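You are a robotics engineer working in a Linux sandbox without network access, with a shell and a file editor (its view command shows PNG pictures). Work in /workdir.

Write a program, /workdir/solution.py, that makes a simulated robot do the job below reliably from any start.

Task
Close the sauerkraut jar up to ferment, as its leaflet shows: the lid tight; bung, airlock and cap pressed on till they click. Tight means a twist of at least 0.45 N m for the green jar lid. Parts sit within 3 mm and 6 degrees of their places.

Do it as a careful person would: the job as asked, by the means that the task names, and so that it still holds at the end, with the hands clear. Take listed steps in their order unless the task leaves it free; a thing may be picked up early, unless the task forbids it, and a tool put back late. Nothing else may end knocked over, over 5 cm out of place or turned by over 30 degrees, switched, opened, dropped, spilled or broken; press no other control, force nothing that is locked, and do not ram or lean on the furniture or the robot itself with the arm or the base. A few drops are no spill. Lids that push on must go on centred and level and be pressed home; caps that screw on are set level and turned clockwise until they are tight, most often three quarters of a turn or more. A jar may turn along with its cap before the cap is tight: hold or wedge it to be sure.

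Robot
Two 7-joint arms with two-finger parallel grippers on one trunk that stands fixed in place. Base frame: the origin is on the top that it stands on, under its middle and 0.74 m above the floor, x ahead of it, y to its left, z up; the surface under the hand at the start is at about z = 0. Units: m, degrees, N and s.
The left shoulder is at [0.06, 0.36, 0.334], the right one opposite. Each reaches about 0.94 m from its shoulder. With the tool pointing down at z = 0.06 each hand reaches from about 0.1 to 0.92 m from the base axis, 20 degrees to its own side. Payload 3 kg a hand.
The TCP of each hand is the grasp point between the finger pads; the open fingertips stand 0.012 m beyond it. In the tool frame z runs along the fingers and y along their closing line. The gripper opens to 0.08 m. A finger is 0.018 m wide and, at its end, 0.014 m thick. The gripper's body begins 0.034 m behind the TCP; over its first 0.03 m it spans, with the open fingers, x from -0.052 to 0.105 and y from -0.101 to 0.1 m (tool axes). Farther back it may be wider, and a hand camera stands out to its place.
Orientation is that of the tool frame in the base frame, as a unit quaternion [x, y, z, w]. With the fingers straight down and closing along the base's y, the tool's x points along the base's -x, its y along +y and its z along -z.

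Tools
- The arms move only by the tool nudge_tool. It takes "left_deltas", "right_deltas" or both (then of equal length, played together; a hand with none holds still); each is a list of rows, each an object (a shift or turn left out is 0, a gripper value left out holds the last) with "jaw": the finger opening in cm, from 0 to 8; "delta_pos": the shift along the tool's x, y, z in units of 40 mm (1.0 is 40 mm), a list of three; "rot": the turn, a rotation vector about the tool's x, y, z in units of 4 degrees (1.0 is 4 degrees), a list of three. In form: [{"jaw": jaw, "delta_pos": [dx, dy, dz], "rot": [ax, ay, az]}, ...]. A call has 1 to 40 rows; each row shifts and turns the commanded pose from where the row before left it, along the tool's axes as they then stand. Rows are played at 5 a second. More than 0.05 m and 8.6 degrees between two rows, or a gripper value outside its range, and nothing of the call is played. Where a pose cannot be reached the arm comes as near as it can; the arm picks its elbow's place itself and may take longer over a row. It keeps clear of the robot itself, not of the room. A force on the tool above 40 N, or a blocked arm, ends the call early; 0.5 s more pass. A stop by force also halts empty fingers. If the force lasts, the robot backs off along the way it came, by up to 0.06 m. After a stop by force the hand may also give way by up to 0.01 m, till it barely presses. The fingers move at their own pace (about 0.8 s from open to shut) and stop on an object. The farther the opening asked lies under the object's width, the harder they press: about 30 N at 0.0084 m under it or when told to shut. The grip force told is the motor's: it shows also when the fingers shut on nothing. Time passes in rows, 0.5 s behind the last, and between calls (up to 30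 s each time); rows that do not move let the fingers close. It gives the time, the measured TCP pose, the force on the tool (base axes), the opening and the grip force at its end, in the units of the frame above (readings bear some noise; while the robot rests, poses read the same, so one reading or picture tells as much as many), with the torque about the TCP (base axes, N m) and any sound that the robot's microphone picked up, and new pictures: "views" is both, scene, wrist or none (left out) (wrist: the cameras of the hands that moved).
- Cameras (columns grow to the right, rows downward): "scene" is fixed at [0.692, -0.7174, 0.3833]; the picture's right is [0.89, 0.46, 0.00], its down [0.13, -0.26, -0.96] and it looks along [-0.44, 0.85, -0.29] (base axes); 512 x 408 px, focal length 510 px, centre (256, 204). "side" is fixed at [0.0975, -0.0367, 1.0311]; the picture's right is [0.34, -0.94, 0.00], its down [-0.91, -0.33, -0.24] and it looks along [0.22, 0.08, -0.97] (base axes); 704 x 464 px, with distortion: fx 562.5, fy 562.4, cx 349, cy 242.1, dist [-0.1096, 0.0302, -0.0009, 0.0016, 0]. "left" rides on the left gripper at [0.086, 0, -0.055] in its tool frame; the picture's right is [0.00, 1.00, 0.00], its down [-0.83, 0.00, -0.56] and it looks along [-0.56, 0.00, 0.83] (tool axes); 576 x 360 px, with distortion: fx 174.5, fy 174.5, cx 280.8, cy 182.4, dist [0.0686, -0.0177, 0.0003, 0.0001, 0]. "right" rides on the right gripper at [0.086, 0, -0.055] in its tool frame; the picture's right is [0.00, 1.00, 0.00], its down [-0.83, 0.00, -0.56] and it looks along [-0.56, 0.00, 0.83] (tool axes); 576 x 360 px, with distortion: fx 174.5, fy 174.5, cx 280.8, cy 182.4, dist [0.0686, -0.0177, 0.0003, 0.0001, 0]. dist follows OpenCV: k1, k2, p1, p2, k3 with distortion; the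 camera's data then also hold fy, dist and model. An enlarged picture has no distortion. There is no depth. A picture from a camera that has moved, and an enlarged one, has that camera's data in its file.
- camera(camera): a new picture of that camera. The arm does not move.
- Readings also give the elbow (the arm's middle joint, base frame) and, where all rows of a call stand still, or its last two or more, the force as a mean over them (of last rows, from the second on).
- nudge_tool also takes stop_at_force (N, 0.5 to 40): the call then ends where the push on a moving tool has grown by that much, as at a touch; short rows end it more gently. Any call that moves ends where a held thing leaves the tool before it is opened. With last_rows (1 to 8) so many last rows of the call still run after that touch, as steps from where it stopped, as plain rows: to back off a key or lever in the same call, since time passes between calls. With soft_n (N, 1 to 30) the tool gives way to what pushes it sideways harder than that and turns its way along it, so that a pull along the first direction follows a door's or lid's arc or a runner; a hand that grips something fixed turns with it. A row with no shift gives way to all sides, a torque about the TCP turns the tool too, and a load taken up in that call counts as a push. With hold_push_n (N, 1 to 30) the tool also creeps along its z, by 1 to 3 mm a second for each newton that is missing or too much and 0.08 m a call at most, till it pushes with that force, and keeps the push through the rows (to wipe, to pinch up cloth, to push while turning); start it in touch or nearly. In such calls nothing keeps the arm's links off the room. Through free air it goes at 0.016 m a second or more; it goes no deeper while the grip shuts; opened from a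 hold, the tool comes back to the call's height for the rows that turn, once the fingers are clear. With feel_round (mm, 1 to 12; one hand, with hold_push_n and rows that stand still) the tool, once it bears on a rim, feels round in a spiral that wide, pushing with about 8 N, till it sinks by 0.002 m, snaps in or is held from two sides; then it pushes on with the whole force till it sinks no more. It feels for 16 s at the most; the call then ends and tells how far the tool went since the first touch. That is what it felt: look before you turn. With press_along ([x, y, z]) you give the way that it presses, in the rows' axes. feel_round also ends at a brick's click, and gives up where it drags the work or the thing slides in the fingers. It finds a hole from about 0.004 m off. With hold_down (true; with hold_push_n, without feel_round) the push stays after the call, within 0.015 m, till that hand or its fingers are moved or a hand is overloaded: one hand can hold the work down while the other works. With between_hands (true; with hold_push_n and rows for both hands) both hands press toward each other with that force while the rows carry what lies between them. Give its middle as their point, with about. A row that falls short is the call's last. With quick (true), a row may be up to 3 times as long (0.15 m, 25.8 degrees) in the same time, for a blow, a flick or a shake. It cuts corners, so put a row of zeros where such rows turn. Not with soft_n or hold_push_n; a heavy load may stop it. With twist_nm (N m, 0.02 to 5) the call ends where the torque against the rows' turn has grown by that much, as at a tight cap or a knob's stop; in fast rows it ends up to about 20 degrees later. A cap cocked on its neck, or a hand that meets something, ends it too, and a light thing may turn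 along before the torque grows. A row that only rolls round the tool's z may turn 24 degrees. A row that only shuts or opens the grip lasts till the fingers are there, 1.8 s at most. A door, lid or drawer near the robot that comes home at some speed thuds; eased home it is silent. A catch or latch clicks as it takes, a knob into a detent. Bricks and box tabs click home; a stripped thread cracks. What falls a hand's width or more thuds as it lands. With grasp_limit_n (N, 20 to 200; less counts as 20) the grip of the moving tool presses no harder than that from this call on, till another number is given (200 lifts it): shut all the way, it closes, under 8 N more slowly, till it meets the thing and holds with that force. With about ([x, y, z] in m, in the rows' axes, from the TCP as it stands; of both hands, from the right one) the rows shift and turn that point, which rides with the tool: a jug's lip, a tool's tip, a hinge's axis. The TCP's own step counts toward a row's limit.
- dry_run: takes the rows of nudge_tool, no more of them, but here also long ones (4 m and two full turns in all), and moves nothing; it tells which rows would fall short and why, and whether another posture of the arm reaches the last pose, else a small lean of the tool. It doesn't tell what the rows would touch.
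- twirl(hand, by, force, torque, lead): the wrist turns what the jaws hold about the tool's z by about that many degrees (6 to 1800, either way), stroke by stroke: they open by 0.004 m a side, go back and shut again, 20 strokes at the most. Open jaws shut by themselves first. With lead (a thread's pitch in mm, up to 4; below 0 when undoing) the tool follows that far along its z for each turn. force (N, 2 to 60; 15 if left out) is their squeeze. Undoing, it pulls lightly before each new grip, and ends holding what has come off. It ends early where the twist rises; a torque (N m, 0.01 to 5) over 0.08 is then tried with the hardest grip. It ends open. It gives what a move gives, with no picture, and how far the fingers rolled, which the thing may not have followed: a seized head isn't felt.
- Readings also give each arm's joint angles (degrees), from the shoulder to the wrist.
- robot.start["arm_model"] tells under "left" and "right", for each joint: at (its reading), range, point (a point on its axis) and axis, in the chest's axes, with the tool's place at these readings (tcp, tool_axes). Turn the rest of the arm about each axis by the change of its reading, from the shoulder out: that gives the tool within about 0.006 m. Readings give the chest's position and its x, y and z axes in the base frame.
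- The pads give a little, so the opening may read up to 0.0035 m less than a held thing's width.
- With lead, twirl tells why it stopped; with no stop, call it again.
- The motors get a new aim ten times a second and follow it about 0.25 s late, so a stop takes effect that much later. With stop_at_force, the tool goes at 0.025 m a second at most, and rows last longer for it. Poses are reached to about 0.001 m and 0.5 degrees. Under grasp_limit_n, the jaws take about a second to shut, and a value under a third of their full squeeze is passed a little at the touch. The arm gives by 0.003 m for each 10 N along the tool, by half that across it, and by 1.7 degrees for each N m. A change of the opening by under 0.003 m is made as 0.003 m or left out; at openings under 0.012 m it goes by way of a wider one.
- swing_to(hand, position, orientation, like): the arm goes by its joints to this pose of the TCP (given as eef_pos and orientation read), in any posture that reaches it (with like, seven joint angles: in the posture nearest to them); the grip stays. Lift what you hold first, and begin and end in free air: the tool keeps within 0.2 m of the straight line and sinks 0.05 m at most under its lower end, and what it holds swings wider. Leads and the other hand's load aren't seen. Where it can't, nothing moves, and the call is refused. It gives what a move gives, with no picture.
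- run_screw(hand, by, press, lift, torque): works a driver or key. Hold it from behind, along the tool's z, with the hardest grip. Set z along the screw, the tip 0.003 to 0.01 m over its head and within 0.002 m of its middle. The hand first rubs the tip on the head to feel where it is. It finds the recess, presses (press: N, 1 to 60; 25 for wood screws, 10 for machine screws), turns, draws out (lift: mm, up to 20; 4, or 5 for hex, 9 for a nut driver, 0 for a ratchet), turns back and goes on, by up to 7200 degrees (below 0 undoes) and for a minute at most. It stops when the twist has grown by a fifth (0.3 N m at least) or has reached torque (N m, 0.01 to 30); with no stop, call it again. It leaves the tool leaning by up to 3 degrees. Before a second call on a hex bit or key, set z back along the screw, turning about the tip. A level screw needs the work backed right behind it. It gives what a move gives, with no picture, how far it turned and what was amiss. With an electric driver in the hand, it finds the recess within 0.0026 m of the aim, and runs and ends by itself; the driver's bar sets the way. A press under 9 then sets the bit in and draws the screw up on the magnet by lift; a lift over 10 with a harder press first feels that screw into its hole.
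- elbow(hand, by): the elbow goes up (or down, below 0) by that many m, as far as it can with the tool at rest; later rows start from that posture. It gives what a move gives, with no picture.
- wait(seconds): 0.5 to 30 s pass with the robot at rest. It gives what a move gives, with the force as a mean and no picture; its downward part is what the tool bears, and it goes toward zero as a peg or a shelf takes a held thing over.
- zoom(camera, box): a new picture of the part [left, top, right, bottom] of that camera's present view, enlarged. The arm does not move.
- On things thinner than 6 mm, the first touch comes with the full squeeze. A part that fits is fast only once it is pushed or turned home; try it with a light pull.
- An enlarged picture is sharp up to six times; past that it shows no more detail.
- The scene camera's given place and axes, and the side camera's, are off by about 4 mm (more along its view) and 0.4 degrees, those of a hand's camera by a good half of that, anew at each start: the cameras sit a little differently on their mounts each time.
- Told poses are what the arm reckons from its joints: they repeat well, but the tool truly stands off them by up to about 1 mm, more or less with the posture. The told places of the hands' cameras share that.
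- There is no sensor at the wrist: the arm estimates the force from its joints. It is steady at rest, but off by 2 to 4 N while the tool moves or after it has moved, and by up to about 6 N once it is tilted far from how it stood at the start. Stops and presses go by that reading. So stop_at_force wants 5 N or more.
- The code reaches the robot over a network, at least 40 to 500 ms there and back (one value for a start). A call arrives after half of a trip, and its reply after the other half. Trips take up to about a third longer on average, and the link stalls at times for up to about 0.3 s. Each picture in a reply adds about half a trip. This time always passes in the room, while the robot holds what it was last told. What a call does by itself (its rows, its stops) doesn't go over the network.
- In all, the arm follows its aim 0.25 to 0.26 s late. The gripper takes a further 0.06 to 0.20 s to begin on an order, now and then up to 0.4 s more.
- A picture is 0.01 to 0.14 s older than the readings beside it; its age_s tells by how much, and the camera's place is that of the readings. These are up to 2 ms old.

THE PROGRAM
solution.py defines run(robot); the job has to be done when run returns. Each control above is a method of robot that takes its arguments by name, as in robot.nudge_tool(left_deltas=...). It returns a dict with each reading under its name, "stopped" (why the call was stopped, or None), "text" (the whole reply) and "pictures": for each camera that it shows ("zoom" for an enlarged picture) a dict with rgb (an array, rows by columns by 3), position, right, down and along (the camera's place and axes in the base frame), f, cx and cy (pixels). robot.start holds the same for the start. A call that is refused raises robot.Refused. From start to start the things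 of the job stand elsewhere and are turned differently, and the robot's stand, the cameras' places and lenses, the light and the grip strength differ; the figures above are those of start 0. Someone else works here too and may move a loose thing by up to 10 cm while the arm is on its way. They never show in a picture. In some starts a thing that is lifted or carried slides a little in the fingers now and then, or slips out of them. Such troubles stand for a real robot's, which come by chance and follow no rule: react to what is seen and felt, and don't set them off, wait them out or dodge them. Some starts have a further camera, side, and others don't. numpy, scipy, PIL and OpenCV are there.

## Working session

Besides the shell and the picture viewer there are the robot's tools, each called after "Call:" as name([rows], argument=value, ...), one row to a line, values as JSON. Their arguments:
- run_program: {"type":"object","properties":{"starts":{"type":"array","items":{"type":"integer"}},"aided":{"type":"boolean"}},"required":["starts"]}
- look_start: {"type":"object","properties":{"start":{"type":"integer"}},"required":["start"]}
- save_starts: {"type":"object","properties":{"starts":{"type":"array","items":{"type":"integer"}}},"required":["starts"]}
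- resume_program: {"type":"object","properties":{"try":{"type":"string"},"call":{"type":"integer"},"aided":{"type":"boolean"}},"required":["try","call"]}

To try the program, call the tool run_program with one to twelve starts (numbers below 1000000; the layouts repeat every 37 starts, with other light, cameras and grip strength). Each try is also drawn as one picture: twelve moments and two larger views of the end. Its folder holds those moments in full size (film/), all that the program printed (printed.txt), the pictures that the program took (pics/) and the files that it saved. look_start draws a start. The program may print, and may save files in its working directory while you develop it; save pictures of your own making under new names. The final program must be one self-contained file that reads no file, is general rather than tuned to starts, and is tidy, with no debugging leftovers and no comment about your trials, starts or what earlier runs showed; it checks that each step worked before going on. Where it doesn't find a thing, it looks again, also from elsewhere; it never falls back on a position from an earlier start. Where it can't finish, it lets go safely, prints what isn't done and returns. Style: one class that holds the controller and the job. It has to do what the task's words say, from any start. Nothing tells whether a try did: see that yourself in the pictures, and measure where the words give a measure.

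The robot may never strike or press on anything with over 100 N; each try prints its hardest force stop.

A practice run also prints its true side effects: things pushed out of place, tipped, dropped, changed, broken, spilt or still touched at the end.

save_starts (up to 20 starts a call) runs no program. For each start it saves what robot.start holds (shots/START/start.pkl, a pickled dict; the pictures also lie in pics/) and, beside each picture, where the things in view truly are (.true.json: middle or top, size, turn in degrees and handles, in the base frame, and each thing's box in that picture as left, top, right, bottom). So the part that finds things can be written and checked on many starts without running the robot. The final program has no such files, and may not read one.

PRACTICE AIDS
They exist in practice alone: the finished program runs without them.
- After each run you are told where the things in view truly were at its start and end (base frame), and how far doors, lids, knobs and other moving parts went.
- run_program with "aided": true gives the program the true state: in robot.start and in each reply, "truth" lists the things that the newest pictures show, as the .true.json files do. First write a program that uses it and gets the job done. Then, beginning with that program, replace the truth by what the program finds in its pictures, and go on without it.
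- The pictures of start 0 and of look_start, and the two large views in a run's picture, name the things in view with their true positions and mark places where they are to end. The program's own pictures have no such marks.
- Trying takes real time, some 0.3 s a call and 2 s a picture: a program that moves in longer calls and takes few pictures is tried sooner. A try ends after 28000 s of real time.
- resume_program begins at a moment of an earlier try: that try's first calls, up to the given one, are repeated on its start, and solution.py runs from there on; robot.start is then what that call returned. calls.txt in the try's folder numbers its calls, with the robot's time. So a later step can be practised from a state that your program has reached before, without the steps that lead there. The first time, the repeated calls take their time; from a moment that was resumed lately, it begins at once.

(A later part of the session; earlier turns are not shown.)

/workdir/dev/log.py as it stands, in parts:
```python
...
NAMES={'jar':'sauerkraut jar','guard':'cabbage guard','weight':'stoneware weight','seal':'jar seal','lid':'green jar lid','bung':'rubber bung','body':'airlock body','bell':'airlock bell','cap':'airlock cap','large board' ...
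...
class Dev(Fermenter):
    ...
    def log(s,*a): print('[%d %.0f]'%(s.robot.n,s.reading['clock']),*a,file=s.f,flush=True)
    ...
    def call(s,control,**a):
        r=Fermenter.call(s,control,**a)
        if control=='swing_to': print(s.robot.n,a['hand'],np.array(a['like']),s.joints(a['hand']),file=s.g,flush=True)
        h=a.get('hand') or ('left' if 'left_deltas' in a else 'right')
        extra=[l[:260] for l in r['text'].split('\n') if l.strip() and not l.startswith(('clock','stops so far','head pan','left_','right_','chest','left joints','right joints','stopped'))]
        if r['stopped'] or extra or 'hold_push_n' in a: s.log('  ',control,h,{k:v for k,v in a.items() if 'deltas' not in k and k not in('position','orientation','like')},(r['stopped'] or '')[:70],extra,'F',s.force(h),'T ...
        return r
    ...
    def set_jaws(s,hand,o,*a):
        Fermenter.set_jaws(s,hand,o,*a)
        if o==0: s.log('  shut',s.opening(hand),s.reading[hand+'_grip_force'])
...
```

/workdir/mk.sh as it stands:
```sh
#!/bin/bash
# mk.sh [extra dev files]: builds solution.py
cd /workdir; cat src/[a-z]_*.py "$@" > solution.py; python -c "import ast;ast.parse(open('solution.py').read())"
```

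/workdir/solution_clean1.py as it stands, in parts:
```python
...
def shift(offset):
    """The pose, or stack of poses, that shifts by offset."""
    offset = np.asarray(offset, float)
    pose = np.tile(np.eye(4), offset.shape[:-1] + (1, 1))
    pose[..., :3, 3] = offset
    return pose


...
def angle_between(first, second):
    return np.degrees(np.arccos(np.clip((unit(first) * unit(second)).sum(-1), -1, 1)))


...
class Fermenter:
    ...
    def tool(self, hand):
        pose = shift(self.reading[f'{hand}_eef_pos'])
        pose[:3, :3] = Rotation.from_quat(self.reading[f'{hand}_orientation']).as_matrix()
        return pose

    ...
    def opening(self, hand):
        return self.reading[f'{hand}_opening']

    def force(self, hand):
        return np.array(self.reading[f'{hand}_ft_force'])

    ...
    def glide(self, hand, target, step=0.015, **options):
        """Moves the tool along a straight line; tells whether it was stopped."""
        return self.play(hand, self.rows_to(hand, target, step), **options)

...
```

```bash
cd /workdir && cat src/a_head.py src/e_move.py; cat dev/log.py
```

```text
"""Closes a sauerkraut jar up to ferment, in the order that its leaflet shows.

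The things are found with the hand cameras, by fitting their known shapes to the edges in the
pictures. Grips and arm postures are chosen against a model of all that stands on the table.
Poses are 4 x 4 matrices in the base frame; a part's z axis points up when it is in its place.
Lengths are in metres, except in the tables of shapes (mm); angles are in degrees.
"""
from types import SimpleNamespace

import cv2
import numpy as np
from scipy.sparse.csgraph import dijkstra
from scipy.spatial import ConvexHull
from scipy.spatial.distance import cdist
from scipy.spatial.transform import Rotation

X, Y, Z = np.eye(3)


def unit(vector):
    return vector / (np.linalg.norm(vector, axis=-1, keepdims=True) + 1e-12)


def shift(offset):
    """The pose, or stack of poses, that shifts by offset."""
    offset = np.asarray(offset, float)
    pose = np.tile(np.eye(4), offset.shape[:-1] + (1, 1))
    pose[..., :3, 3] = offset
    return pose


def turn(axis, degrees):
    """The pose, or stack of poses, that turns about axis."""
    vector = np.radians(np.asarray(degrees, float))[..., None] * axis
    pose = shift(np.zeros_like(vector))
    pose[..., :3, :3] = Rotation.from_rotvec(vector.reshape(-1, 3)).as_matrix().reshape(
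        vector.shape + (3,))
    return pose


def turn_of(pose):
    """A pose's rotation vector in degrees."""
    return Rotation.from_matrix(pose[..., :3, :3]).as_rotvec(degrees=True)


def angle_between(first, second):
    return np.degrees(np.arccos(np.clip((unit(first) * unit(second)).sum(-1), -1, 1)))


def swivel(first, second):
    """The smallest turn that takes one direction to another."""
    return turn(unit(np.cross(first, second) + 1e-9 * X), angle_between(first, second))


def carry(pose, points):
    """Points given in a pose's frame, in the frame that the pose is given in."""
    return points @ np.swapaxes(pose[..., :3, :3], -1, -2) + pose[..., None, :3, 3]


def local(pose, points):
    return (points - pose[:3, 3]) @ np.linalg.inv(pose[:3, :3]).T


def grid(*values):
    """All combinations of the values, as one flat array for each."""
    return [column.ravel() for column in np.meshgrid(*values, indexing='ij')]


def beads(start, end, count):
    """A row of spheres (x, y, z, radius) in mm."""
    return list(np.linspace(start, end, count))


class Fermenter:
    """The controller and the job."""

    class Trouble(Exception):
        """A step did not work."""

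    def __init__(self, robot):
        self.robot = robot
        self.reading = robot.start
        self.lens = dict(robot.start['pictures'])
        self.camera = {hand: CAMERA for hand in HANDS}
        self.wood = {}
        self.poses = {}
        self.stack = []
        self.load = None
        self.hand = None
        self.shunned = {hand: [] for hand in HANDS}
        self.unseen_height = 0.27
        self.settled = True
        self.clicked = False
        self.thread_left = THREAD
        self.random = np.random.default_rng(0)

    # ----- Readings and plain moves -----

    def call(self, control, **arguments):
        self.reading = getattr(self.robot, control)(**arguments)
        self.settled = control == 'wait'
        self.clicked |= any(sound in self.reading['text'] for sound in ('snap', 'click'))
        if self.load and not self.holds(self.load.hand, self.load.width):
            self.lose_load()
        return self.reading

    def holds(self, hand, width):
        """Whether the fingers press on something of about this width."""
        return (-0.012 < self.opening(hand) - width < 0.003 and self.opening(hand) > 0.003
                and self.reading[f'{hand}_grip_force'] > 3)

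    def lose_load(self):
        """Notes that the load has fallen: onto its seat if it hung over it, else onto the table."""
        name, pose = self.load.name, self.placed()[self.load.name]
        if self.off_seat(name)[0] < 0.01:
            self.poses[name] = self.seat(name, STEPS[name].loose)
            self.stack.append(name)
        else:
            self.poses[name] = shift(Z * (BOARD / 2 - underside(name, pose))) @ pose
        self.load = None
        raise self.Trouble(f'the {name} has slipped out of the fingers')

    def tool(self, hand):
        pose = shift(self.reading[f'{hand}_eef_pos'])
        pose[:3, :3] = Rotation.from_quat(self.reading[f'{hand}_orientation']).as_matrix()
        return pose

    def joints(self, hand):
        return np.array(self.reading[f'{hand}_joint angles'])

    def opening(self, hand):
        return self.reading[f'{hand}_opening']

    def force(self, hand):
        return np.array(self.reading[f'{hand}_ft_force'])

    def twist(self, hand):
        return self.reading[f'{hand}_torque'][2]

    def play(self, hand, rows, **options):
        """Plays rows till their end or a stop; tells whether they were stopped."""
        for first in range(0, len(rows), 40):
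            if self.call('nudge_tool', **{f'{hand}_deltas': rows[first:first + 40]},
                         **options)['stopped']:
                return True
        return False

    def rows_to(self, hand, target, step):
        way = np.linalg.inv(self.tool(hand)) @ target
        offset, rotation = way[:3, 3], turn_of(way)
        count = int(max(np.linalg.norm(offset) / step, np.linalg.norm(rotation) / 6)) + 1
        turns = Rotation.from_rotvec(np.outer(np.arange(count), rotation / count), degrees=True)
        return [{'delta_pos': part.tolist(), 'rot': (rotation / count / 4).tolist()}
                for part in turns.inv().apply(offset / count / 0.04)]

    def glide(self, hand, target, step=0.015, **options):
        """Moves the tool along a straight line; tells whether it was stopped."""
        return self.play(hand, self.rows_to(hand, target, step), **options)

    def set_jaws(self, hand, opening, grip=FULL_GRIP):
        rows = [{'jaw': float(np.clip(opening * 100, 0, 8))}]
        if self.play(hand, rows, grasp_limit_n=grip):
            self.play(hand, rows)

    def lift(self, hand, height):
        self.glide(hand, shift(way_out(self.tool(hand)) * height) @ self.tool(hand))

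    def lean_on(self, hand, newtons, roll=0):
        """One small step toward a push of so many newtons straight down; tells if it was stopped.

        The arm sags outward under the load, which would tip the jar. So the step leans toward
        the shoulder, and gives way to what pushes it sideways. A roll follows the lid's thread."""
        force, tool = self.force(hand), self.tool(hand)
        inward = unit((SHOULDER[hand] - tool[:3, 3]) * [1, 1, 0])
        depth = np.clip((newtons - force[2]) * 0.00015, -0.003, 0.0025)
        step = depth * (0.2 * inward - Z) + force * [0.00006, 0.00006, 0] - PITCH * roll / 360 * Z
        row = {'delta_pos': (step @ tool[:3, :3] / 0.08).tolist(), 'rot': [0, 0, roll / 8]}
        return self.play(hand, [row, row])

    def bear_on(self, hand, newtons):
        """Pushes down in small steps till the push is that hard, or something clicks home."""
        for _ in range(20):
            if self.clicked or self.force(hand)[2] > newtons - 2 or self.lean_on(hand, newtons):
                return

    # ----- Room to move in -----

    def gap(self, points, skip=()):
        """How far points are from the table and the things on it."""
        gap = points[..., 2] - self.unseen_height
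        low = points[..., 2] < 0.4
        nearest, points = gap[low], points[low]
        for name, pose in self.poses.items():
            if name not in skip:
                nearest = np.minimum(nearest, distance(SHAPES[name], local(pose, points)))
        gap[low] = nearest
        return gap

    def hand_room(self, tools, opening, skip=()):
        spheres = hand_spheres(opening)
        return (self.gap(carry(tools, spheres[:, :3]), skip) - spheres[:, 3]).min(-1)

    def arm_room(self, hand, frames, other_joints=None, leeway=0):
        """How far an arm keeps from the things and from the robot itself.

        A swing has to keep well away from the arm's own column; straight moves have some leeway."""
        def between(middles, radii, spheres):
            gaps = cdist(middles.reshape(-1, 3), spheres[:, :3]) - spheres[:, 3]
            return (gaps.min(1).reshape(len(middles), -1) - radii).min(1)

        middles, radii = arm_spheres(frames)
        other = OTHER[hand]
        if other_joints is None:
            other_joints = self.joints(other)
        other_frames = arm_frames(other, other_joints)
        other_middles, other_radii = arm_spheres(other_frames)
        fingers = hand_spheres(self.opening(other))[:-len(PALM)]
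        others = np.vstack([MAST, COLUMN + [*SHOULDER[other], 0]]
                           + [np.c_[points, other_radii] for points in other_middles]
                           + [np.c_[carry(tool, fingers[:, :3]), fingers[:, 3]]
                              for tool in other_frames[:, 7]])
        limbs = slice(3, -len(PALM))
        bulges = carry(frames[:, 1], BULGES)
        shoulder = np.linalg.norm(bulges[:, :, None] - middles[:, None, 7:], axis=-1)
        return np.min([
            (self.gap(middles[:, limbs]) - radii[limbs]).min(1),
            between(middles, radii, others),
            between(middles[:, 3:], radii[3:], COLUMN + [*SHOULDER[hand], -leeway]),
            (shoulder - BULGE_RADIUS + leeway - radii[7:]).min((1, 2))], 0)

    def travel_room(self, hand, joints):
        frames = arm_frames(hand, joints)
        room = np.min([self.arm_room(hand, frames), frames[:, 7, 2, 3] - 0.06,
                       self.hand_room(frames[:, 7], self.opening(hand))], 0)
        if self.load and self.load.hand == hand:
            rings = ring(*SHAPES[self.load.name].profile.T)
            points = carry(frames[:, 7] @ self.load.pose, rings.reshape(-1, 3))
            room = np.minimum(room, self.gap(points).min(-1))
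        return room

    def best_posture(self, hand, tracks, costs, other_joints=None):
        """The cheapest of the tracks of tool poses that the arm can follow, clear of everything.

        Gives its cost, its index and the posture at its first pose."""
        index = np.flatnonzero(np.isfinite(costs))
        last_joint = np.arange(JOINT_LOW[6] + 9, JOINT_HIGH[6] - 6, 6.0)
        first = arm_postures(hand, tracks[index, :1], last_joint).reshape(-1, 7)
        index = np.repeat(index, 4 * len(last_joint))
        costs = costs[index] + np.nan_to_num(np.abs(first - self.joints(hand)).max(1)) / 150
        costs += sum(3 * (np.abs(first - joints).max(1) < 25) for joints in self.shunned[hand])
        ranks = costs + strain(first)
        order = np.argsort(ranks)[:np.isfinite(ranks).sum()]
        for begin in range(0, min(len(order), 1500), 150):
            tried = order[begin:begin + 150]
            joints, worst = first[tried], 0
            for tools, leeway in zip(np.swapaxes(tracks[index[tried]], 0, 1), (0, 0.03)):
                joints, miss = follow(hand, joints, tools)
                room = self.arm_room(hand, arm_frames(hand, joints), other_joints, leeway)
                here = (strain(joints) + (np.abs(joints - first[tried]).max(1) / 60) ** 2
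                        + 0.008 / (np.abs(room) + 0.004))
                worst = np.maximum(worst, np.where((room > 0) & (miss < 0.001), here, np.inf))
            totals = costs[tried] + worst
            if np.isfinite(totals).any():
                best = tried[totals.argmin()]
                return totals.min(), index[best], first[best]
        raise self.Trouble(f'the {hand} arm has no posture for this')

    def route(self, hand, goal):
        """Postures between which the arm can swing clear of everything, the goal last."""
        def spare(postures):
            margins = at_ends + 0.0002 * cdist(postures, [start, goal])
            return self.travel_room(hand, postures) - np.minimum(margins.min(1), 0.012)

        start = self.joints(hand)
        at_ends = self.travel_room(hand, np.array([start, goal])) - 0.003
        stops = np.linspace(start, goal, 5)
        tools = shift(np.outer([0.04, 0.1, 0.2], Z))[:, None] @ arm_frames(hand, stops)[:, 7]
        raised = arm_postures(hand, tools, stops[:, 6])
        raised = np.vstack([raised[np.abs(raised - stops[:, None]).max(-1) < 70],
                            stops - [0, 20, 0, 0, 0, 0, 0]])
        for spread in (8, 20, 40, 30) if at_ends[1] > -0.003 else ():
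            loose = np.repeat(np.vstack([stops, raised]), 3, 0)
            nodes = np.vstack([raised, loose + self.random.normal(0, spread, loose.shape)])
            nodes = nodes[((nodes > JOINT_LOW + 4) & (nodes < JOINT_HIGH - 8)).all(1)]
            nodes = np.vstack([start, goal, nodes[spare(nodes) > 0.01]])
            lengths, free = cdist(nodes, nodes) + 30, set()
            for _ in range(150):
                before = dijkstra(lengths, indices=0, return_predecessors=True)[1]
                if before[1] < 0:
                    break
                path = [1]
                while path[0]:
                    path.insert(0, before[path[0]])
                for leg in sorted(set(zip(path, path[1:])) - free):
                    ends = nodes[list(leg)]
                    steps = np.linspace(*ends, int(np.ptp(ends, axis=0).max() / 2) + 2)
                    if spare(steps).min() < 0:
                        lengths[leg] = lengths[leg[::-1]] = 0
                        break
                    free.add(leg)
                else:
                    return nodes[path[1:]]
        self.shunned[hand].append(goal)
        raise self.Trouble(f'the {hand} arm has no free way')

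    def swing(self, hand, goal):
        """Goes to a posture by the joints, in shorter legs where a long one is refused.

        No leg takes the tool far, or the robot might choose a way of its own for it."""
        stops, stride = list(self.route(hand, goal)), 70
        for _ in range(60):
            way = stops[0] - self.joints(hand)
            path = arm_frames(hand, np.linspace(self.joints(hand), stops[0], 9))[:, 7, :3, 3]
            length = np.linalg.norm(np.diff(path, axis=0), axis=1).sum()
            legs = int(max(np.abs(way).max() / stride, length / 0.45)) + 1
            joints = self.joints(hand) + way / legs
            tool = arm_frames(hand, joints)[0, 7]
            try:
                self.call('swing_to', hand=hand, position=tool[:3, 3].tolist(),
                          orientation=Rotation.from_matrix(tool[:3, :3]).as_quat().tolist(),
                          like=joints.tolist())
            except self.robot.Refused:
                stride = np.abs(way / legs).max() / 2.2
                if stride < 4:
                    break
                continue
            if self.reading['stopped']:
                raise self.Trouble(self.reading['stopped'])
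            stops = stops[legs == 1:]
            if not stops:
                return
        self.shunned[hand].append(goal)
        raise self.Trouble(f'the {hand} arm does not swing there')

    def park(self, hand):
        if np.abs(self.joints(hand) - PARKED).max() > 10:
            self.swing(hand, PARKED)

    # ----- Pictures -----

    def eye(self, hand):
        return self.tool(hand) @ self.camera[hand]

    def picture(self, hand, middle, radius):
        """An enlarged picture of what lies within radius of a point."""
        if not self.settled:
            self.call('wait', seconds=0.5)
        lens, eye = self.lens[hand], self.eye(hand)
        size = np.array(lens['rgb'].shape[1::-1])
        points = local(eye, middle) + radius * np.array([X, -X, Y, -Y, Z, -Z])
        flat = np.clip(points[:, :2] / np.maximum(points[:, 2:], 0.01), -1.5, 1.5)
        bend = np.polyval([*lens['dist'][1::-1], 1], np.minimum((flat ** 2).sum(1), 2))
        pixels = np.clip(lens['f'] * flat * bend[:, None] + [lens['cx'], lens['cy']], 0, size)
        half = size / 2 * np.clip((np.ptp(pixels, axis=0) / size).max(), 1 / 6, 1)
        centre = np.clip((pixels.min(0) + pixels.max(0)) / 2, half, size - half)
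        box = [int(round(value)) for value in (*(centre - half), *(centre + half))]
        shot = self.robot.zoom(camera=hand, box=box)['pictures']['zoom']
        return self.view(hand, shot)

    def stand_back(self, hand, middle, span, heights, headings, slants=(5, 22, 38), skip=()):
        """Brings a camera to where it has a free view of a point from about this far."""
        heading, height, slant, far = grid(headings, heights, slants, (1, 1.3))
        sights = (shift(middle) @ turn(Z, heading) @ turn(Y, height - 90)
                  @ shift(np.outer(far * span, Z)))
        tools = sights @ POINTING_DOWN @ turn(Y, slant) @ shift(-CAMERA[:3, 3])
        line = middle + np.linspace(0.1, 0.8, 12)[:, None] * (sights[:, None, :3, 3] - middle)
        hidden = np.clip(1 - self.gap(line, skip).min(1) / 0.02, 0, 3)
        free = self.hand_room(tools, self.opening(hand)) > 0.02
        costs = np.where(free, 2 * hidden + 3 * far, np.inf)
        self.park(OTHER[hand])
        self.swing(hand, self.best_posture(hand, tools[:, None], costs)[2])



# ---------------- development wrapper ----------------
import pickle,time,sys,traceback
NAMES={'jar':'sauerkraut jar','guard':'cabbage guard','weight':'stoneware weight','seal':'jar seal','lid':'green jar lid','bung':'rubber bung','body':'airlock body','bell':'airlock bell','cap':'airlock cap','large board':'jar parts board','small board':'airlock board','leaflet':'fermenting jar leaflet'}
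np.set_printoptions(precision=1,suppress=True,linewidth=200)
class Proxy:
    def __init__(p,robot): p.r=robot; p.n=0; p.start=robot.start; p.Refused=robot.Refused; p.truth={}; p.off=np.zeros(2); p.note(robot.start)
    def note(p,r):
        for t in r.get('truth') or []:
            o=p.truth.get(t['name']); p.truth[t['name']]=t
            if o and np.linalg.norm(np.subtract(o['centre'],t['centre']))>0.004 and 's' in p.__dict__:
                k=[k for k in NAMES if NAMES[k]==t['name']][0]
                if not (p.s.load and p.s.load.name==k) and not (k in STEPS and o['centre'][2]>0.1): p.s.log('!! MOVED',k,o['centre'],o['tilt'],'->',t['centre'],t['tilt'])
        if 's' in p.__dict__ and 'guard' in p.s.stack and r.get('truth') and NAMES['guard'] in p.truth:
            o=np.round(np.subtract(p.truth[NAMES['guard']]['centre'],p.truth[NAMES['jar']]['centre'])[:2]*1000)
            if np.abs(o-p.off).max()>1.5: p.off=o; p.s.log('!! GUARD',o)
    def __getattr__(p,k):
        def f(**a):
            try: r=getattr(p.r,k)(**a)
            except p.Refused as e: p.s.log('   refused',k,a.get('hand'),np.array(a.get('like',0)),str(e)[:130]); raise
            p.n+=1; p.note(r); return r
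        return f
STATE=('hand','thread_left','clicked','camera','wood','poses','stack','load','unseen_height')
class Dev(Fermenter):
    def __init__(s,robot):
        Fermenter.__init__(s,Proxy(robot)); s.nv=0; s.troubles=[]; s.g=open('swings.txt','w'); s.robot.s=s; s.f=open('log.txt','w')
    def log(s,*a): print('[%d %.0f]'%(s.robot.n,s.reading['clock']),*a,file=s.f,flush=True)
    def mark(s,t): s.log('*',t)
    def state(s): return pickle.loads(pickle.dumps({k:getattr(s,k) for k in STATE}))
    def snap(s,tag):
        pickle.dump(dict(s.state(),reading={k:v for k,v in s.reading.items() if k!='pictures'},lens={h:{k:v for k,v in s.lens[h].items()} for h in HANDS}),open('s%03d_%s.pkl'%(s.robot.n,tag),'wb'))
    def call(s,control,**a):
        r=Fermenter.call(s,control,**a)
        if control=='swing_to': print(s.robot.n,a['hand'],np.array(a['like']),s.joints(a['hand']),file=s.g,flush=True)
        h=a.get('hand') or ('left' if 'left_deltas' in a else 'right')
        extra=[l[:260] for l in r['text'].split('\n') if l.strip() and not l.startswith(('clock','stops so far','head pan','left_','right_','chest','left joints','right joints','stopped'))]
        if r['stopped'] or extra or 'hold_push_n' in a: s.log('  ',control,h,{k:v for k,v in a.items() if 'deltas' not in k and k not in('position','orientation','like')},(r['stopped'] or '')[:70],extra,'F',s.force(h),'T',r[h+'_torque'],'at',s.tool(h)[:3,3]*1000,*((s.opening(h),r[h+'_grip_force']) if 'left the' in (r['stopped'] or '') else ()))
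        return r
    def view(s,hand,shot):
        v=Fermenter.view(s,hand,shot); v.n=s.nv
        v.d=dict(shot,hand=hand,tool=s.tool(hand),opening=s.opening(hand),joints={h:s.joints(h) for h in HANDS},truth=dict(s.robot.truth),state=s.state())
        pickle.dump(v.d,open('v%03d.pkl'%s.nv,'wb')); s.nv+=1
        return v
    def best_fit(s,view,name,guesses,slack):
        t0=time.process_time(); r=p,sup,fill=Fermenter.best_fit(s,view,name,guesses,slack); ok=sup>(sys._getframe(1).f_locals['enough'] or 0.72-fill/5)
        by=sys._getframe(2).f_code.co_name
        view.d.update(name=name,guesses=guesses,slack=slack,result=p if ok else None,by=by); pickle.dump(view.d,open('v%03d.pkl'%view.n,'wb'))
        c=carry(p,SHAPES[name].middle[None]*(0.5/0.65 if name=='body' else 1))[0]; t=s.robot.truth.get(NAMES.get(name))
        if SHAPES[name].table is None: c=p[:3,3]; t=t and dict(t,centre=[*t['centre'][:2],0])
        s.log('v%d'%view.n,by,name,'OK' if ok else 'NO','sup %.2f fill %.2f'%(sup,fill),'at',c*1000,'tilt %.1f'%angle_between(p[:3,2],Z),*(('err',(c-t['centre'])*1000,t['tilt']) if t else ()),'%.1fs'%(time.process_time()-t0))
        return r
    def take(s,name,grip,tries):
        s.snap('take_'+name); s.log('take',name,grip.hand,'tcp',grip.pose[:3,3]*1000,'tilt %d'%round(np.degrees(np.arctan2(-grip.pose[2,0],-grip.pose[2,2]))),'open',grip.opening,grip.joints)
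        Fermenter.take(s,name,grip,tries); s.log('held',s.opening(grip.hand),s.reading[grip.hand+'_grip_force'])
    def set_jaws(s,hand,o,*a):
        Fermenter.set_jaws(s,hand,o,*a)
        if o==0: s.log('  shut',s.opening(hand),s.reading[hand+'_grip_force'])
    def check_load(s):
        old=s.load.pose; Fermenter.check_load(s); m=SHAPES[s.load.name].middle[None]
        s.log('  in hand moved',(carry(s.load.pose,m)-carry(old,m))[0]*1000,turn_of(swivel(old[:3,2],s.load.pose[:3,2])))
    def let_go(s):
        s.log('* let go',np.array(s.off_seat(s.load.name))*[1000,1000,1]); Fermenter.let_go(s)
    def seen_on_seat(s,hand,name):
        r=Fermenter.seen_on_seat(s,hand,name); s.log('* off seat',name,r,np.array(s.off_seat(name))*[1000,1000,1]); return r
    def centre(s,hand,name):
        s.log('* centre',name,*s.bell(name)); n=s.robot.n; Fermenter.centre(s,hand,name)
        if n!=s.robot.n: s.log('* centred',name,*s.bell(name))
    def bell(s,k):
        T=s.robot.truth; h=SHAPES[k].height; o=(carry(s.poses[k],Z[None]*h)[0]-s.seat(k,h)[:3,3])*1000
        return (o,'true',np.subtract(T[NAMES[k]]['centre'],T[NAMES['body' if k=='bell' else 'jar']]['centre'])[:2]*1000,T[NAMES[k]]['tilt']) if T else (o,)
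    def run_down(s,hand):
        s.tw=[]; Fermenter.run_down(s,hand); s.log('* run down',round(s.thread_left),s.force(hand))
    def idle_twist(s,hand):
        s.tw=[]; s.idle=Fermenter.idle_twist(s,hand); s.log('* TWIST idle %.2f'%s.idle,[t.split('/')[0] for t in s.tw],s.joints(hand)); s.tw=[]; return s.idle
    def screw_on(s,hand):
        Fermenter.screw_on(s,hand)
    def bear_on(s,hand,n):
        Fermenter.bear_on(s,hand,n)
        if sys._getframe(1).f_code.co_name=='press': k=s.stack[-1]; s.log('* press',s.force(hand),'%.1f'%(1000*(s.tool(hand)[2,3]-0.012-SHAPES[k].height-s.seat(k)[2,3])))
    def twist(s,hand):
        t=Fermenter.twist(s,hand); s.tw.append('%d/%d/%d'%(round(t*100),s.force(hand)[2],np.hypot(*s.force(hand)[:2]))); return t
    def yaws(s):
        if not s.robot.truth: return ''
        s.robot.camera(camera='scene'); T=s.robot.truth; return 'jar %d rel %d'%(T[NAMES['jar']]['yaw'],(T[NAMES['jar']]['yaw']-T[NAMES['lid']]['yaw'])%360)
    def grip_lid(s,hand,stroke):
        s.log('* grip lid',round(s.thread_left),s.yaws()); Fermenter.grip_lid(s,hand,stroke)
    def twist_tight(s,hand,push):
        s.tw=[]; r=Fermenter.twist_tight(s,hand,push); s.log('* TWIST',r,len(s.tw),' '.join(s.tw[-12:]),'z %.1f'%(s.tool(hand)[2,3]*1000),s.yaws()); return r
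    def peek(s,hand):
        tool=s.tool(hand); top=s.poses['lid'][:3,3]+0.037*Z
        s.glide(hand,shift(top+0.075*Z-s.eye(hand)[:3,3]+0.03*Z)@tool); s.glide(hand,shift(top+0.075*Z-s.eye(hand)[:3,3])@s.tool(hand),0.008)
        v=s.picture(hand,top-0.02*Z,0.014); g=s.poses['jar']@shift(Z*.08)
        lid,sup0=fit_edges(v,lambda p:s.edges(v,'lid',p),s.poses['lid'],Z*.03,np.array([.002,.002,.001,.2,.2,.2]),(14,7,3)); old=s.poses['lid']; s.poses['lid']=lid
        p,sup=max((fit_edges(v,lambda p:s.edges(v,'guard',p),shift(o)@g,Z*.033,np.array([.004,.004,.0005,.2,.2,.2]),(14,7,3)) for o in np.transpose(grid([-.002,0,.002],[-.002,0,.002],[0]))),key=lambda r:r[1].mean())
        s.poses['lid']=old; T=s.robot.truth
        s.log('* PEEK v%d'%v.n,(carry(p,Z[None]*.033)[0]-carry(lid,Z[None]*.03)[0])[:2]*1000,'%.2f %.2f'%(sup.mean(),sup0.mean()),T and np.subtract(T[NAMES['guard']]['centre'],T[NAMES['jar']]['centre'])[:2]*1000)
        s.lift(hand,0.03); s.glide(hand,tool)
    def lay_anew(s,name):
        s.log('* LAY ANEW',name); Fermenter.lay_anew(s,name)
    def drag(s,name):
        s.log('* LAY drag',name); Fermenter.drag(s,name)
    def add(s,name):
        s.snap('add_'+name); s.log('=== add',name)
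        try: Fermenter.add(s,name)
        except Exception as e:
            s.log('* TROUBLE',repr(e)[:200],'' if isinstance(e,s.Trouble) else traceback.format_exc()[-600:]); s.troubles.append(str(e)[:60]); raise
        final(s,[k for k in ('guard','weight',name) if k in s.stack],False)
def run(robot):
    s=Dev(robot)
    try: MAIN(s)
    except Exception as e:
        s.log(traceback.format_exc()[-500:]); s.snap('fail'); print('FAILED',repr(e))
    final(s); print(s.troubles)
def final(s,names=STEPS,pic=True):
    if not s.robot.truth: return
    if pic: s.robot.camera(camera='scene')
    T=s.robot.truth; j=np.array(T[NAMES['jar']]['centre'])
    s.log('FINAL' if pic else 'now',' '.join('%s %s t%d'%(k,np.int32(np.round((T[NAMES[k]]['centre']-j*[1,1,0])*1000)),T[NAMES[k]]['tilt']) for k in dict.fromkeys(names) if NAMES[k] in T))
def MAIN(s): s.run()
```

```bash
cd /workdir && cat mkres.py; ls runs/088_start26* | head -120 | tr '\n' ' '; d=$(ls -d runs/088_start26*); sed -n 170,192p $d/calls.txt | cut -c1-260
```

```text
# mkres.py SNAPGLOB 'body of MAIN' : builds a resume program
import sys,glob,pickle,base64,zlib,os,numpy as np
f=glob.glob(sys.argv[1])[0]; d=pickle.load(open(f,'rb')); d.pop('reading')
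d['lens']={h:d['lens'][h] for h in ('left','right')}
for h in d['lens']: d['lens'][h]['rgb']=d['lens'][h]['rgb'].shape
n=int(os.path.basename(f)[1:4])
open('dev/_res.py','w').write('''import base64,zlib
BLOB=%r
def run(robot):
    robot.start.setdefault('pictures',{})
    s=Dev(robot); s.__dict__.update(pickle.loads(zlib.decompress(base64.b64decode(BLOB))))
    for h in s.lens: s.lens[h]['rgb']=np.zeros(s.lens[h]['rgb'],np.uint8)
    s.robot.n=%d; s.settled=False
    try: MAIN(s)
    except Exception as e:
        s.log(traceback.format_exc()[-500:]); s.snap('fail'); print('FAILED',repr(e))
    final(s)
def MAIN(s):
'''%(base64.b64encode(zlib.compress(pickle.dumps(d))),n)+''.join('    '+l+'\n' for l in sys.argv[2].split('\n')))
os.system('./mk.sh dev/log.py dev/_res.py'); print('resume',f.split('/')[1],n)
calls.txt film film.png log.txt pics printed.txt s033_add_guard.pkl s038_take_guard.pkl s074_add_weight.pkl s077_take_weight.pkl s108_add_seal.pkl s111_take_seal.pkl s147_add_lid.pkl s150_take_lid.pkl solution.py swings.txt v000.pkl v001.pkl v002.pkl v003.pkl v004.pkl v005.pkl v006.pkl v007.pkl v008.pkl v009.pkl v010.pkl v011.pkl v012.pkl v013.pkl v014.pkl v015.pkl v016.pkl v017.pkl v018.pkl v019.pkl v020.pkl v021.pkl v022.pkl v023.pkl v024.pkl v025.pkl v026.pkl v027.pkl v028.pkl v029.pkl v030.pkl v031.pkl v032.pkl v033.pkl v034.pkl v035.pkl v036.pkl v037.pkl v038.pkl v039.pkl v040.pkl v041.pkl v042.pkl v043.pkl v044.pkl v045.pkl v046.pkl v047.pkl v048.pkl v049.pkl v050.pkl v051.pkl v052.pkl v053.pkl v054.pkl v055.pkl v056.pkl v057.pkl v058.pkl v059.pkl v060.pkl v061.pkl v062.pkl v063.pkl 170 248.9 s nudge_tool
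171 250.2 s wait
172 250.4 s zoom
173 250.9 s zoom
174 253.6 s swing_to
175 256.0 s swing_to
176 257.3 s nudge_tool
177 258.6 s nudge_tool
178 258.8 s camera
179 260.9 s nudge_tool
180 262.4 s nudge_tool
181 264.3 s nudge_tool
182 265.4 s nudge_tool
183 266.5 s nudge_tool
184 267.6 s nudge_tool
185 273.6 s nudge_tool
186 274.7 s nudge_tool
187 276.1 s nudge_tool
188 277.6 s nudge_tool
189 278.5 s nudge_tool
190 279.8 s wait
191 280.0 s zoom
192 280.5 s zoom
```

```bash
cd /workdir && cat > dev/_r.py <<'E'

def run(robot):
    robot.start.setdefault('pictures',{})
    s=Dev(robot); h='left'; s.robot.n=185
    def st(tag):
        T=s.robot.truth
        s.log(tag,'tool',s.tool(h)[:3,3]*1000,'lean %.2f'%angle_between(s.tool(h)[:3,2],-Z),'F',s.force(h),'T',s.reading[h+'_torque'],s.opening(h),[(k,T[NAMES[k]]['centre'],T[NAMES[k]]['tilt']) for k in ('jar','lid','guard') if NAMES[k] in T])
    st('start')
    s.call('wait',seconds=0.5); st('wait')
    s.glide(h, shift(Z * s.force(h)[2] * 0.00025) @ s.tool(h), 0.003); st('up')
    s.set_jaws(h,0.08); st('open')
    s.call('wait',seconds=0.5); st('wait')
E
./mk.sh dev/log.py dev/_r.py; ls -d runs/088_start26*
```

```text
runs/088_start26
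```

Call:
resume_program(try="088_start26", call=185, aided=true)

```text
start 26: the program ran to its end; ended at 278 s after 4 calls; force stops 0; side effects: kraut lid is still touched; picture: runs/089_start26/film.png
truly, at the start (base frame, m): sauerkraut jar middle [0.406, -0.017, 0.059], turned -177.0 degrees; cabbage guard middle [0.261, 0.362, 0.027], turned -168.0 degrees; stoneware weight middle [0.284, 0.217, 0.024], turned -18.0 degrees; jar seal middle [0.442, 0.337, 0.015], turned -24.0 degrees; airlock bell middle [0.416, -0.138, 0.027], turned 177.0 degrees; green jar lid middle [0.434, 0.194, 0.028], turned -93.0 degrees; rubber bung middle [0.346, -0.169, 0.022], turned 153.0 degrees; airlock body middle [0.433, -0.267, 0.027], turned 80.0 degrees; airlock cap middle [0.339, -0.261, 0.016], turned -110.0 degrees; fermenting jar leaflet middle [0.639, -0.037, 0.133], turned -90.0 degrees; airlock board middle [0.371, -0.189, 0.017], turned -97.0 degrees; jar parts board middle [0.378, 0.257, 0.005], turned -93.0 degrees
truly, at the end (base frame, m): sauerkraut jar middle [0.406, -0.017, 0.059], turned -177.0 degrees; cabbage guard middle [0.406, -0.017, 0.097], turned -156.0 degrees; stoneware weight middle [0.406, -0.017, 0.098], turned 178.0 degrees; jar seal middle [0.407, -0.018, 0.117], turned -48.0 degrees; airlock bell middle [0.416, -0.138, 0.027], turned 177.0 degrees; green jar lid middle [0.406, -0.017, 0.127], turned -64.0 degrees; rubber bung middle [0.346, -0.169, 0.022], turned 153.0 degrees; airlock body middle [0.433, -0.267, 0.027], turned 80.0 degrees; airlock cap middle [0.339, -0.261, 0.016], turned -110.0 degrees; airlock board middle [0.371, -0.189, 0.017], turned -97.0 degrees; fermenting jar leaflet middle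 [0.639, -0.037, 0.133], turned -90.0 degrees; jar parts board middle [0.378, 0.257, 0.005], turned -93.0 degrees
```

```bash
cd /workdir && cat runs/089_start26/log.txt | cut -c1-420; cat runs/089_start26/printed.txt
```

```text
[185 273] start tool [406.1 -17.8 142.8] lean 0.11 F [-0.2 -0.1 13.7] T [-0.01, 0.45, 0.04] 0.0474 [('jar', [0.406, -0.018, 0.059], 0), ('lid', [0.406, -0.018, 0.127], 0), ('guard', [0.406, -0.017, 0.097], 0)]
[186 274] wait tool [406.1 -17.8 142.8] lean 0.00 F [-0.1 -0.1 13.7] T [0.03, 0.41, 0.01] 0.0474 [('jar', [0.406, -0.018, 0.059], 0), ('lid', [0.406, -0.018, 0.127], 0), ('guard', [0.406, -0.017, 0.097], 0)]
[187 276] up tool [406.  -17.8 142.9] lean 0.00 F [ 2.3 -3.6  2.9] T [0.02, 0.35, -0.02] 0.0474 [('jar', [0.406, -0.018, 0.059], 0), ('lid', [0.406, -0.017, 0.127], 0), ('guard', [0.406, -0.017, 0.097], 0)]
[188 277] open tool [406.  -16.2 142.7] lean 0.00 F [ 3.3 -0.2  3.9] T [0.03, 0.02, -0.08] 0.08 [('jar', [0.406, -0.017, 0.059], 0), ('lid', [0.406, -0.017, 0.127], 0), ('guard', [0.406, -0.017, 0.097], 0)]
[189 278] wait tool [406.  -16.2 142.7] lean 0.00 F [ 3.2 -0.3  3.8] T [0.04, 0.02, -0.08] 0.08 [('jar', [0.406, -0.017, 0.059], 0), ('lid', [0.406, -0.017, 0.127], 0), ('guard', [0.406, -0.017, 0.097], 0)]
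```

```bash
cd /workdir && ./mk.sh && grep -c "" solution.py && grep -nE "truth|pickle|open\(|log\(|Dev|mark\(" solution.py; python -m pyflakes solution.py 2>/dev/null; awk 'length>100' solution.py | wc -l; cp solution.py solution_clean2.py; cp -r src src_old8
```

```text
1626
397:        logs = np.log((np.minimum(rgb, 255) + 10) / (wood + 10))
0
```

Call:
run_program(starts=[112,113,114,115,116,117,118,119,120,121,122,123])

```text
start 112: the simulator could not run this start; take another

start 113: the simulator could not run this start; take another

start 114: the simulator could not run this start; take another

start 115: the simulator could not run this start; take another

start 116: the simulator could not run this start; take another

start 117: the simulator could not run this start; take another

start 118: the simulator could not run this start; take another

start 119: the simulator could not run this start; take another

start 120: the simulator could not run this start; take another

start 121: the simulator could not run this start; take another

start 122: the simulator could not run this start; take another

start 123: the simulator could not run this start; take another
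```

```bash
cd /workdir; ls -dt runs/* | head -15; df -h /workdir /tmp | cat; du -sh runs; free -g | head -2
```

```text
runs/089_start26
runs/088_start104
runs/088_start110
runs/088_start24
runs/088_start15
runs/088_start42
runs/088_start107
runs/088_start26
runs/088_start18
runs/088_start103
runs/088_start56
runs/088_start57
runs/088_start55
runs/087_start104
runs/086_start38
Filesystem      Size  Used Avail Use% Mounted on
/dev/vda        252G   12G   70G  14% /
/dev/vda        252G   12G   70G  14% /
9.8G	runs
               total        used        free      shared  buff/cache   available
Mem:               3           0           3           0           0           3
```

Call:
run_program(starts=[124])

```text
start 124: the program ran to its end; ended at 617 s after 416 calls; force stops 0; side effects: none; picture: runs/091_start124/film.png
truly, at the start (base frame, m): sauerkraut jar middle [0.324, 0.007, 0.059], turned -73.0 degrees; cabbage guard middle [0.254, 0.306, 0.027], turned 98.0 degrees; stoneware weight middle [0.245, 0.188, 0.024], turned -90.0 degrees; jar seal middle [0.419, 0.308, 0.015], turned -158.0 degrees; airlock bell middle [0.396, -0.284, 0.018], turned -19.0 degrees; green jar lid middle [0.351, 0.164, 0.028], turned 170.0 degrees; rubber bung middle [0.262, -0.125, 0.011], turned 47.0 degrees; airlock body middle [0.485, -0.084, 0.018], turned -127.0 degrees; airlock cap middle [0.291, -0.184, 0.016], turned -137.0 degrees; fermenting jar leaflet middle [0.613, 0.012, 0.133], turned -86.0 degrees; jar parts board middle [0.335, 0.233, 0.005], turned -93.0 degrees; airlock board middle [0.355, -0.19, 0.017], turned -90.0 degrees
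truly, at the end (base frame, m): sauerkraut jar middle [0.324, 0.006, 0.059], turned -74.0 degrees; cabbage guard middle [0.324, 0.006, 0.097], turned 117.0 degrees; stoneware weight middle [0.324, 0.006, 0.098], turned -44.0 degrees; jar seal middle [0.324, 0.006, 0.117], turned 151.0 degrees; airlock bell middle [0.324, 0.005, 0.182], turned 2.0 degrees; green jar lid middle [0.324, 0.006, 0.123], turned -24.0 degrees; rubber bung middle [0.324, 0.006, 0.141], turned 17.0 degrees; airlock body middle [0.324, 0.006, 0.172], turned 118.0 degrees; airlock cap middle [0.324, 0.006, 0.207], turned 5.0 degrees
```

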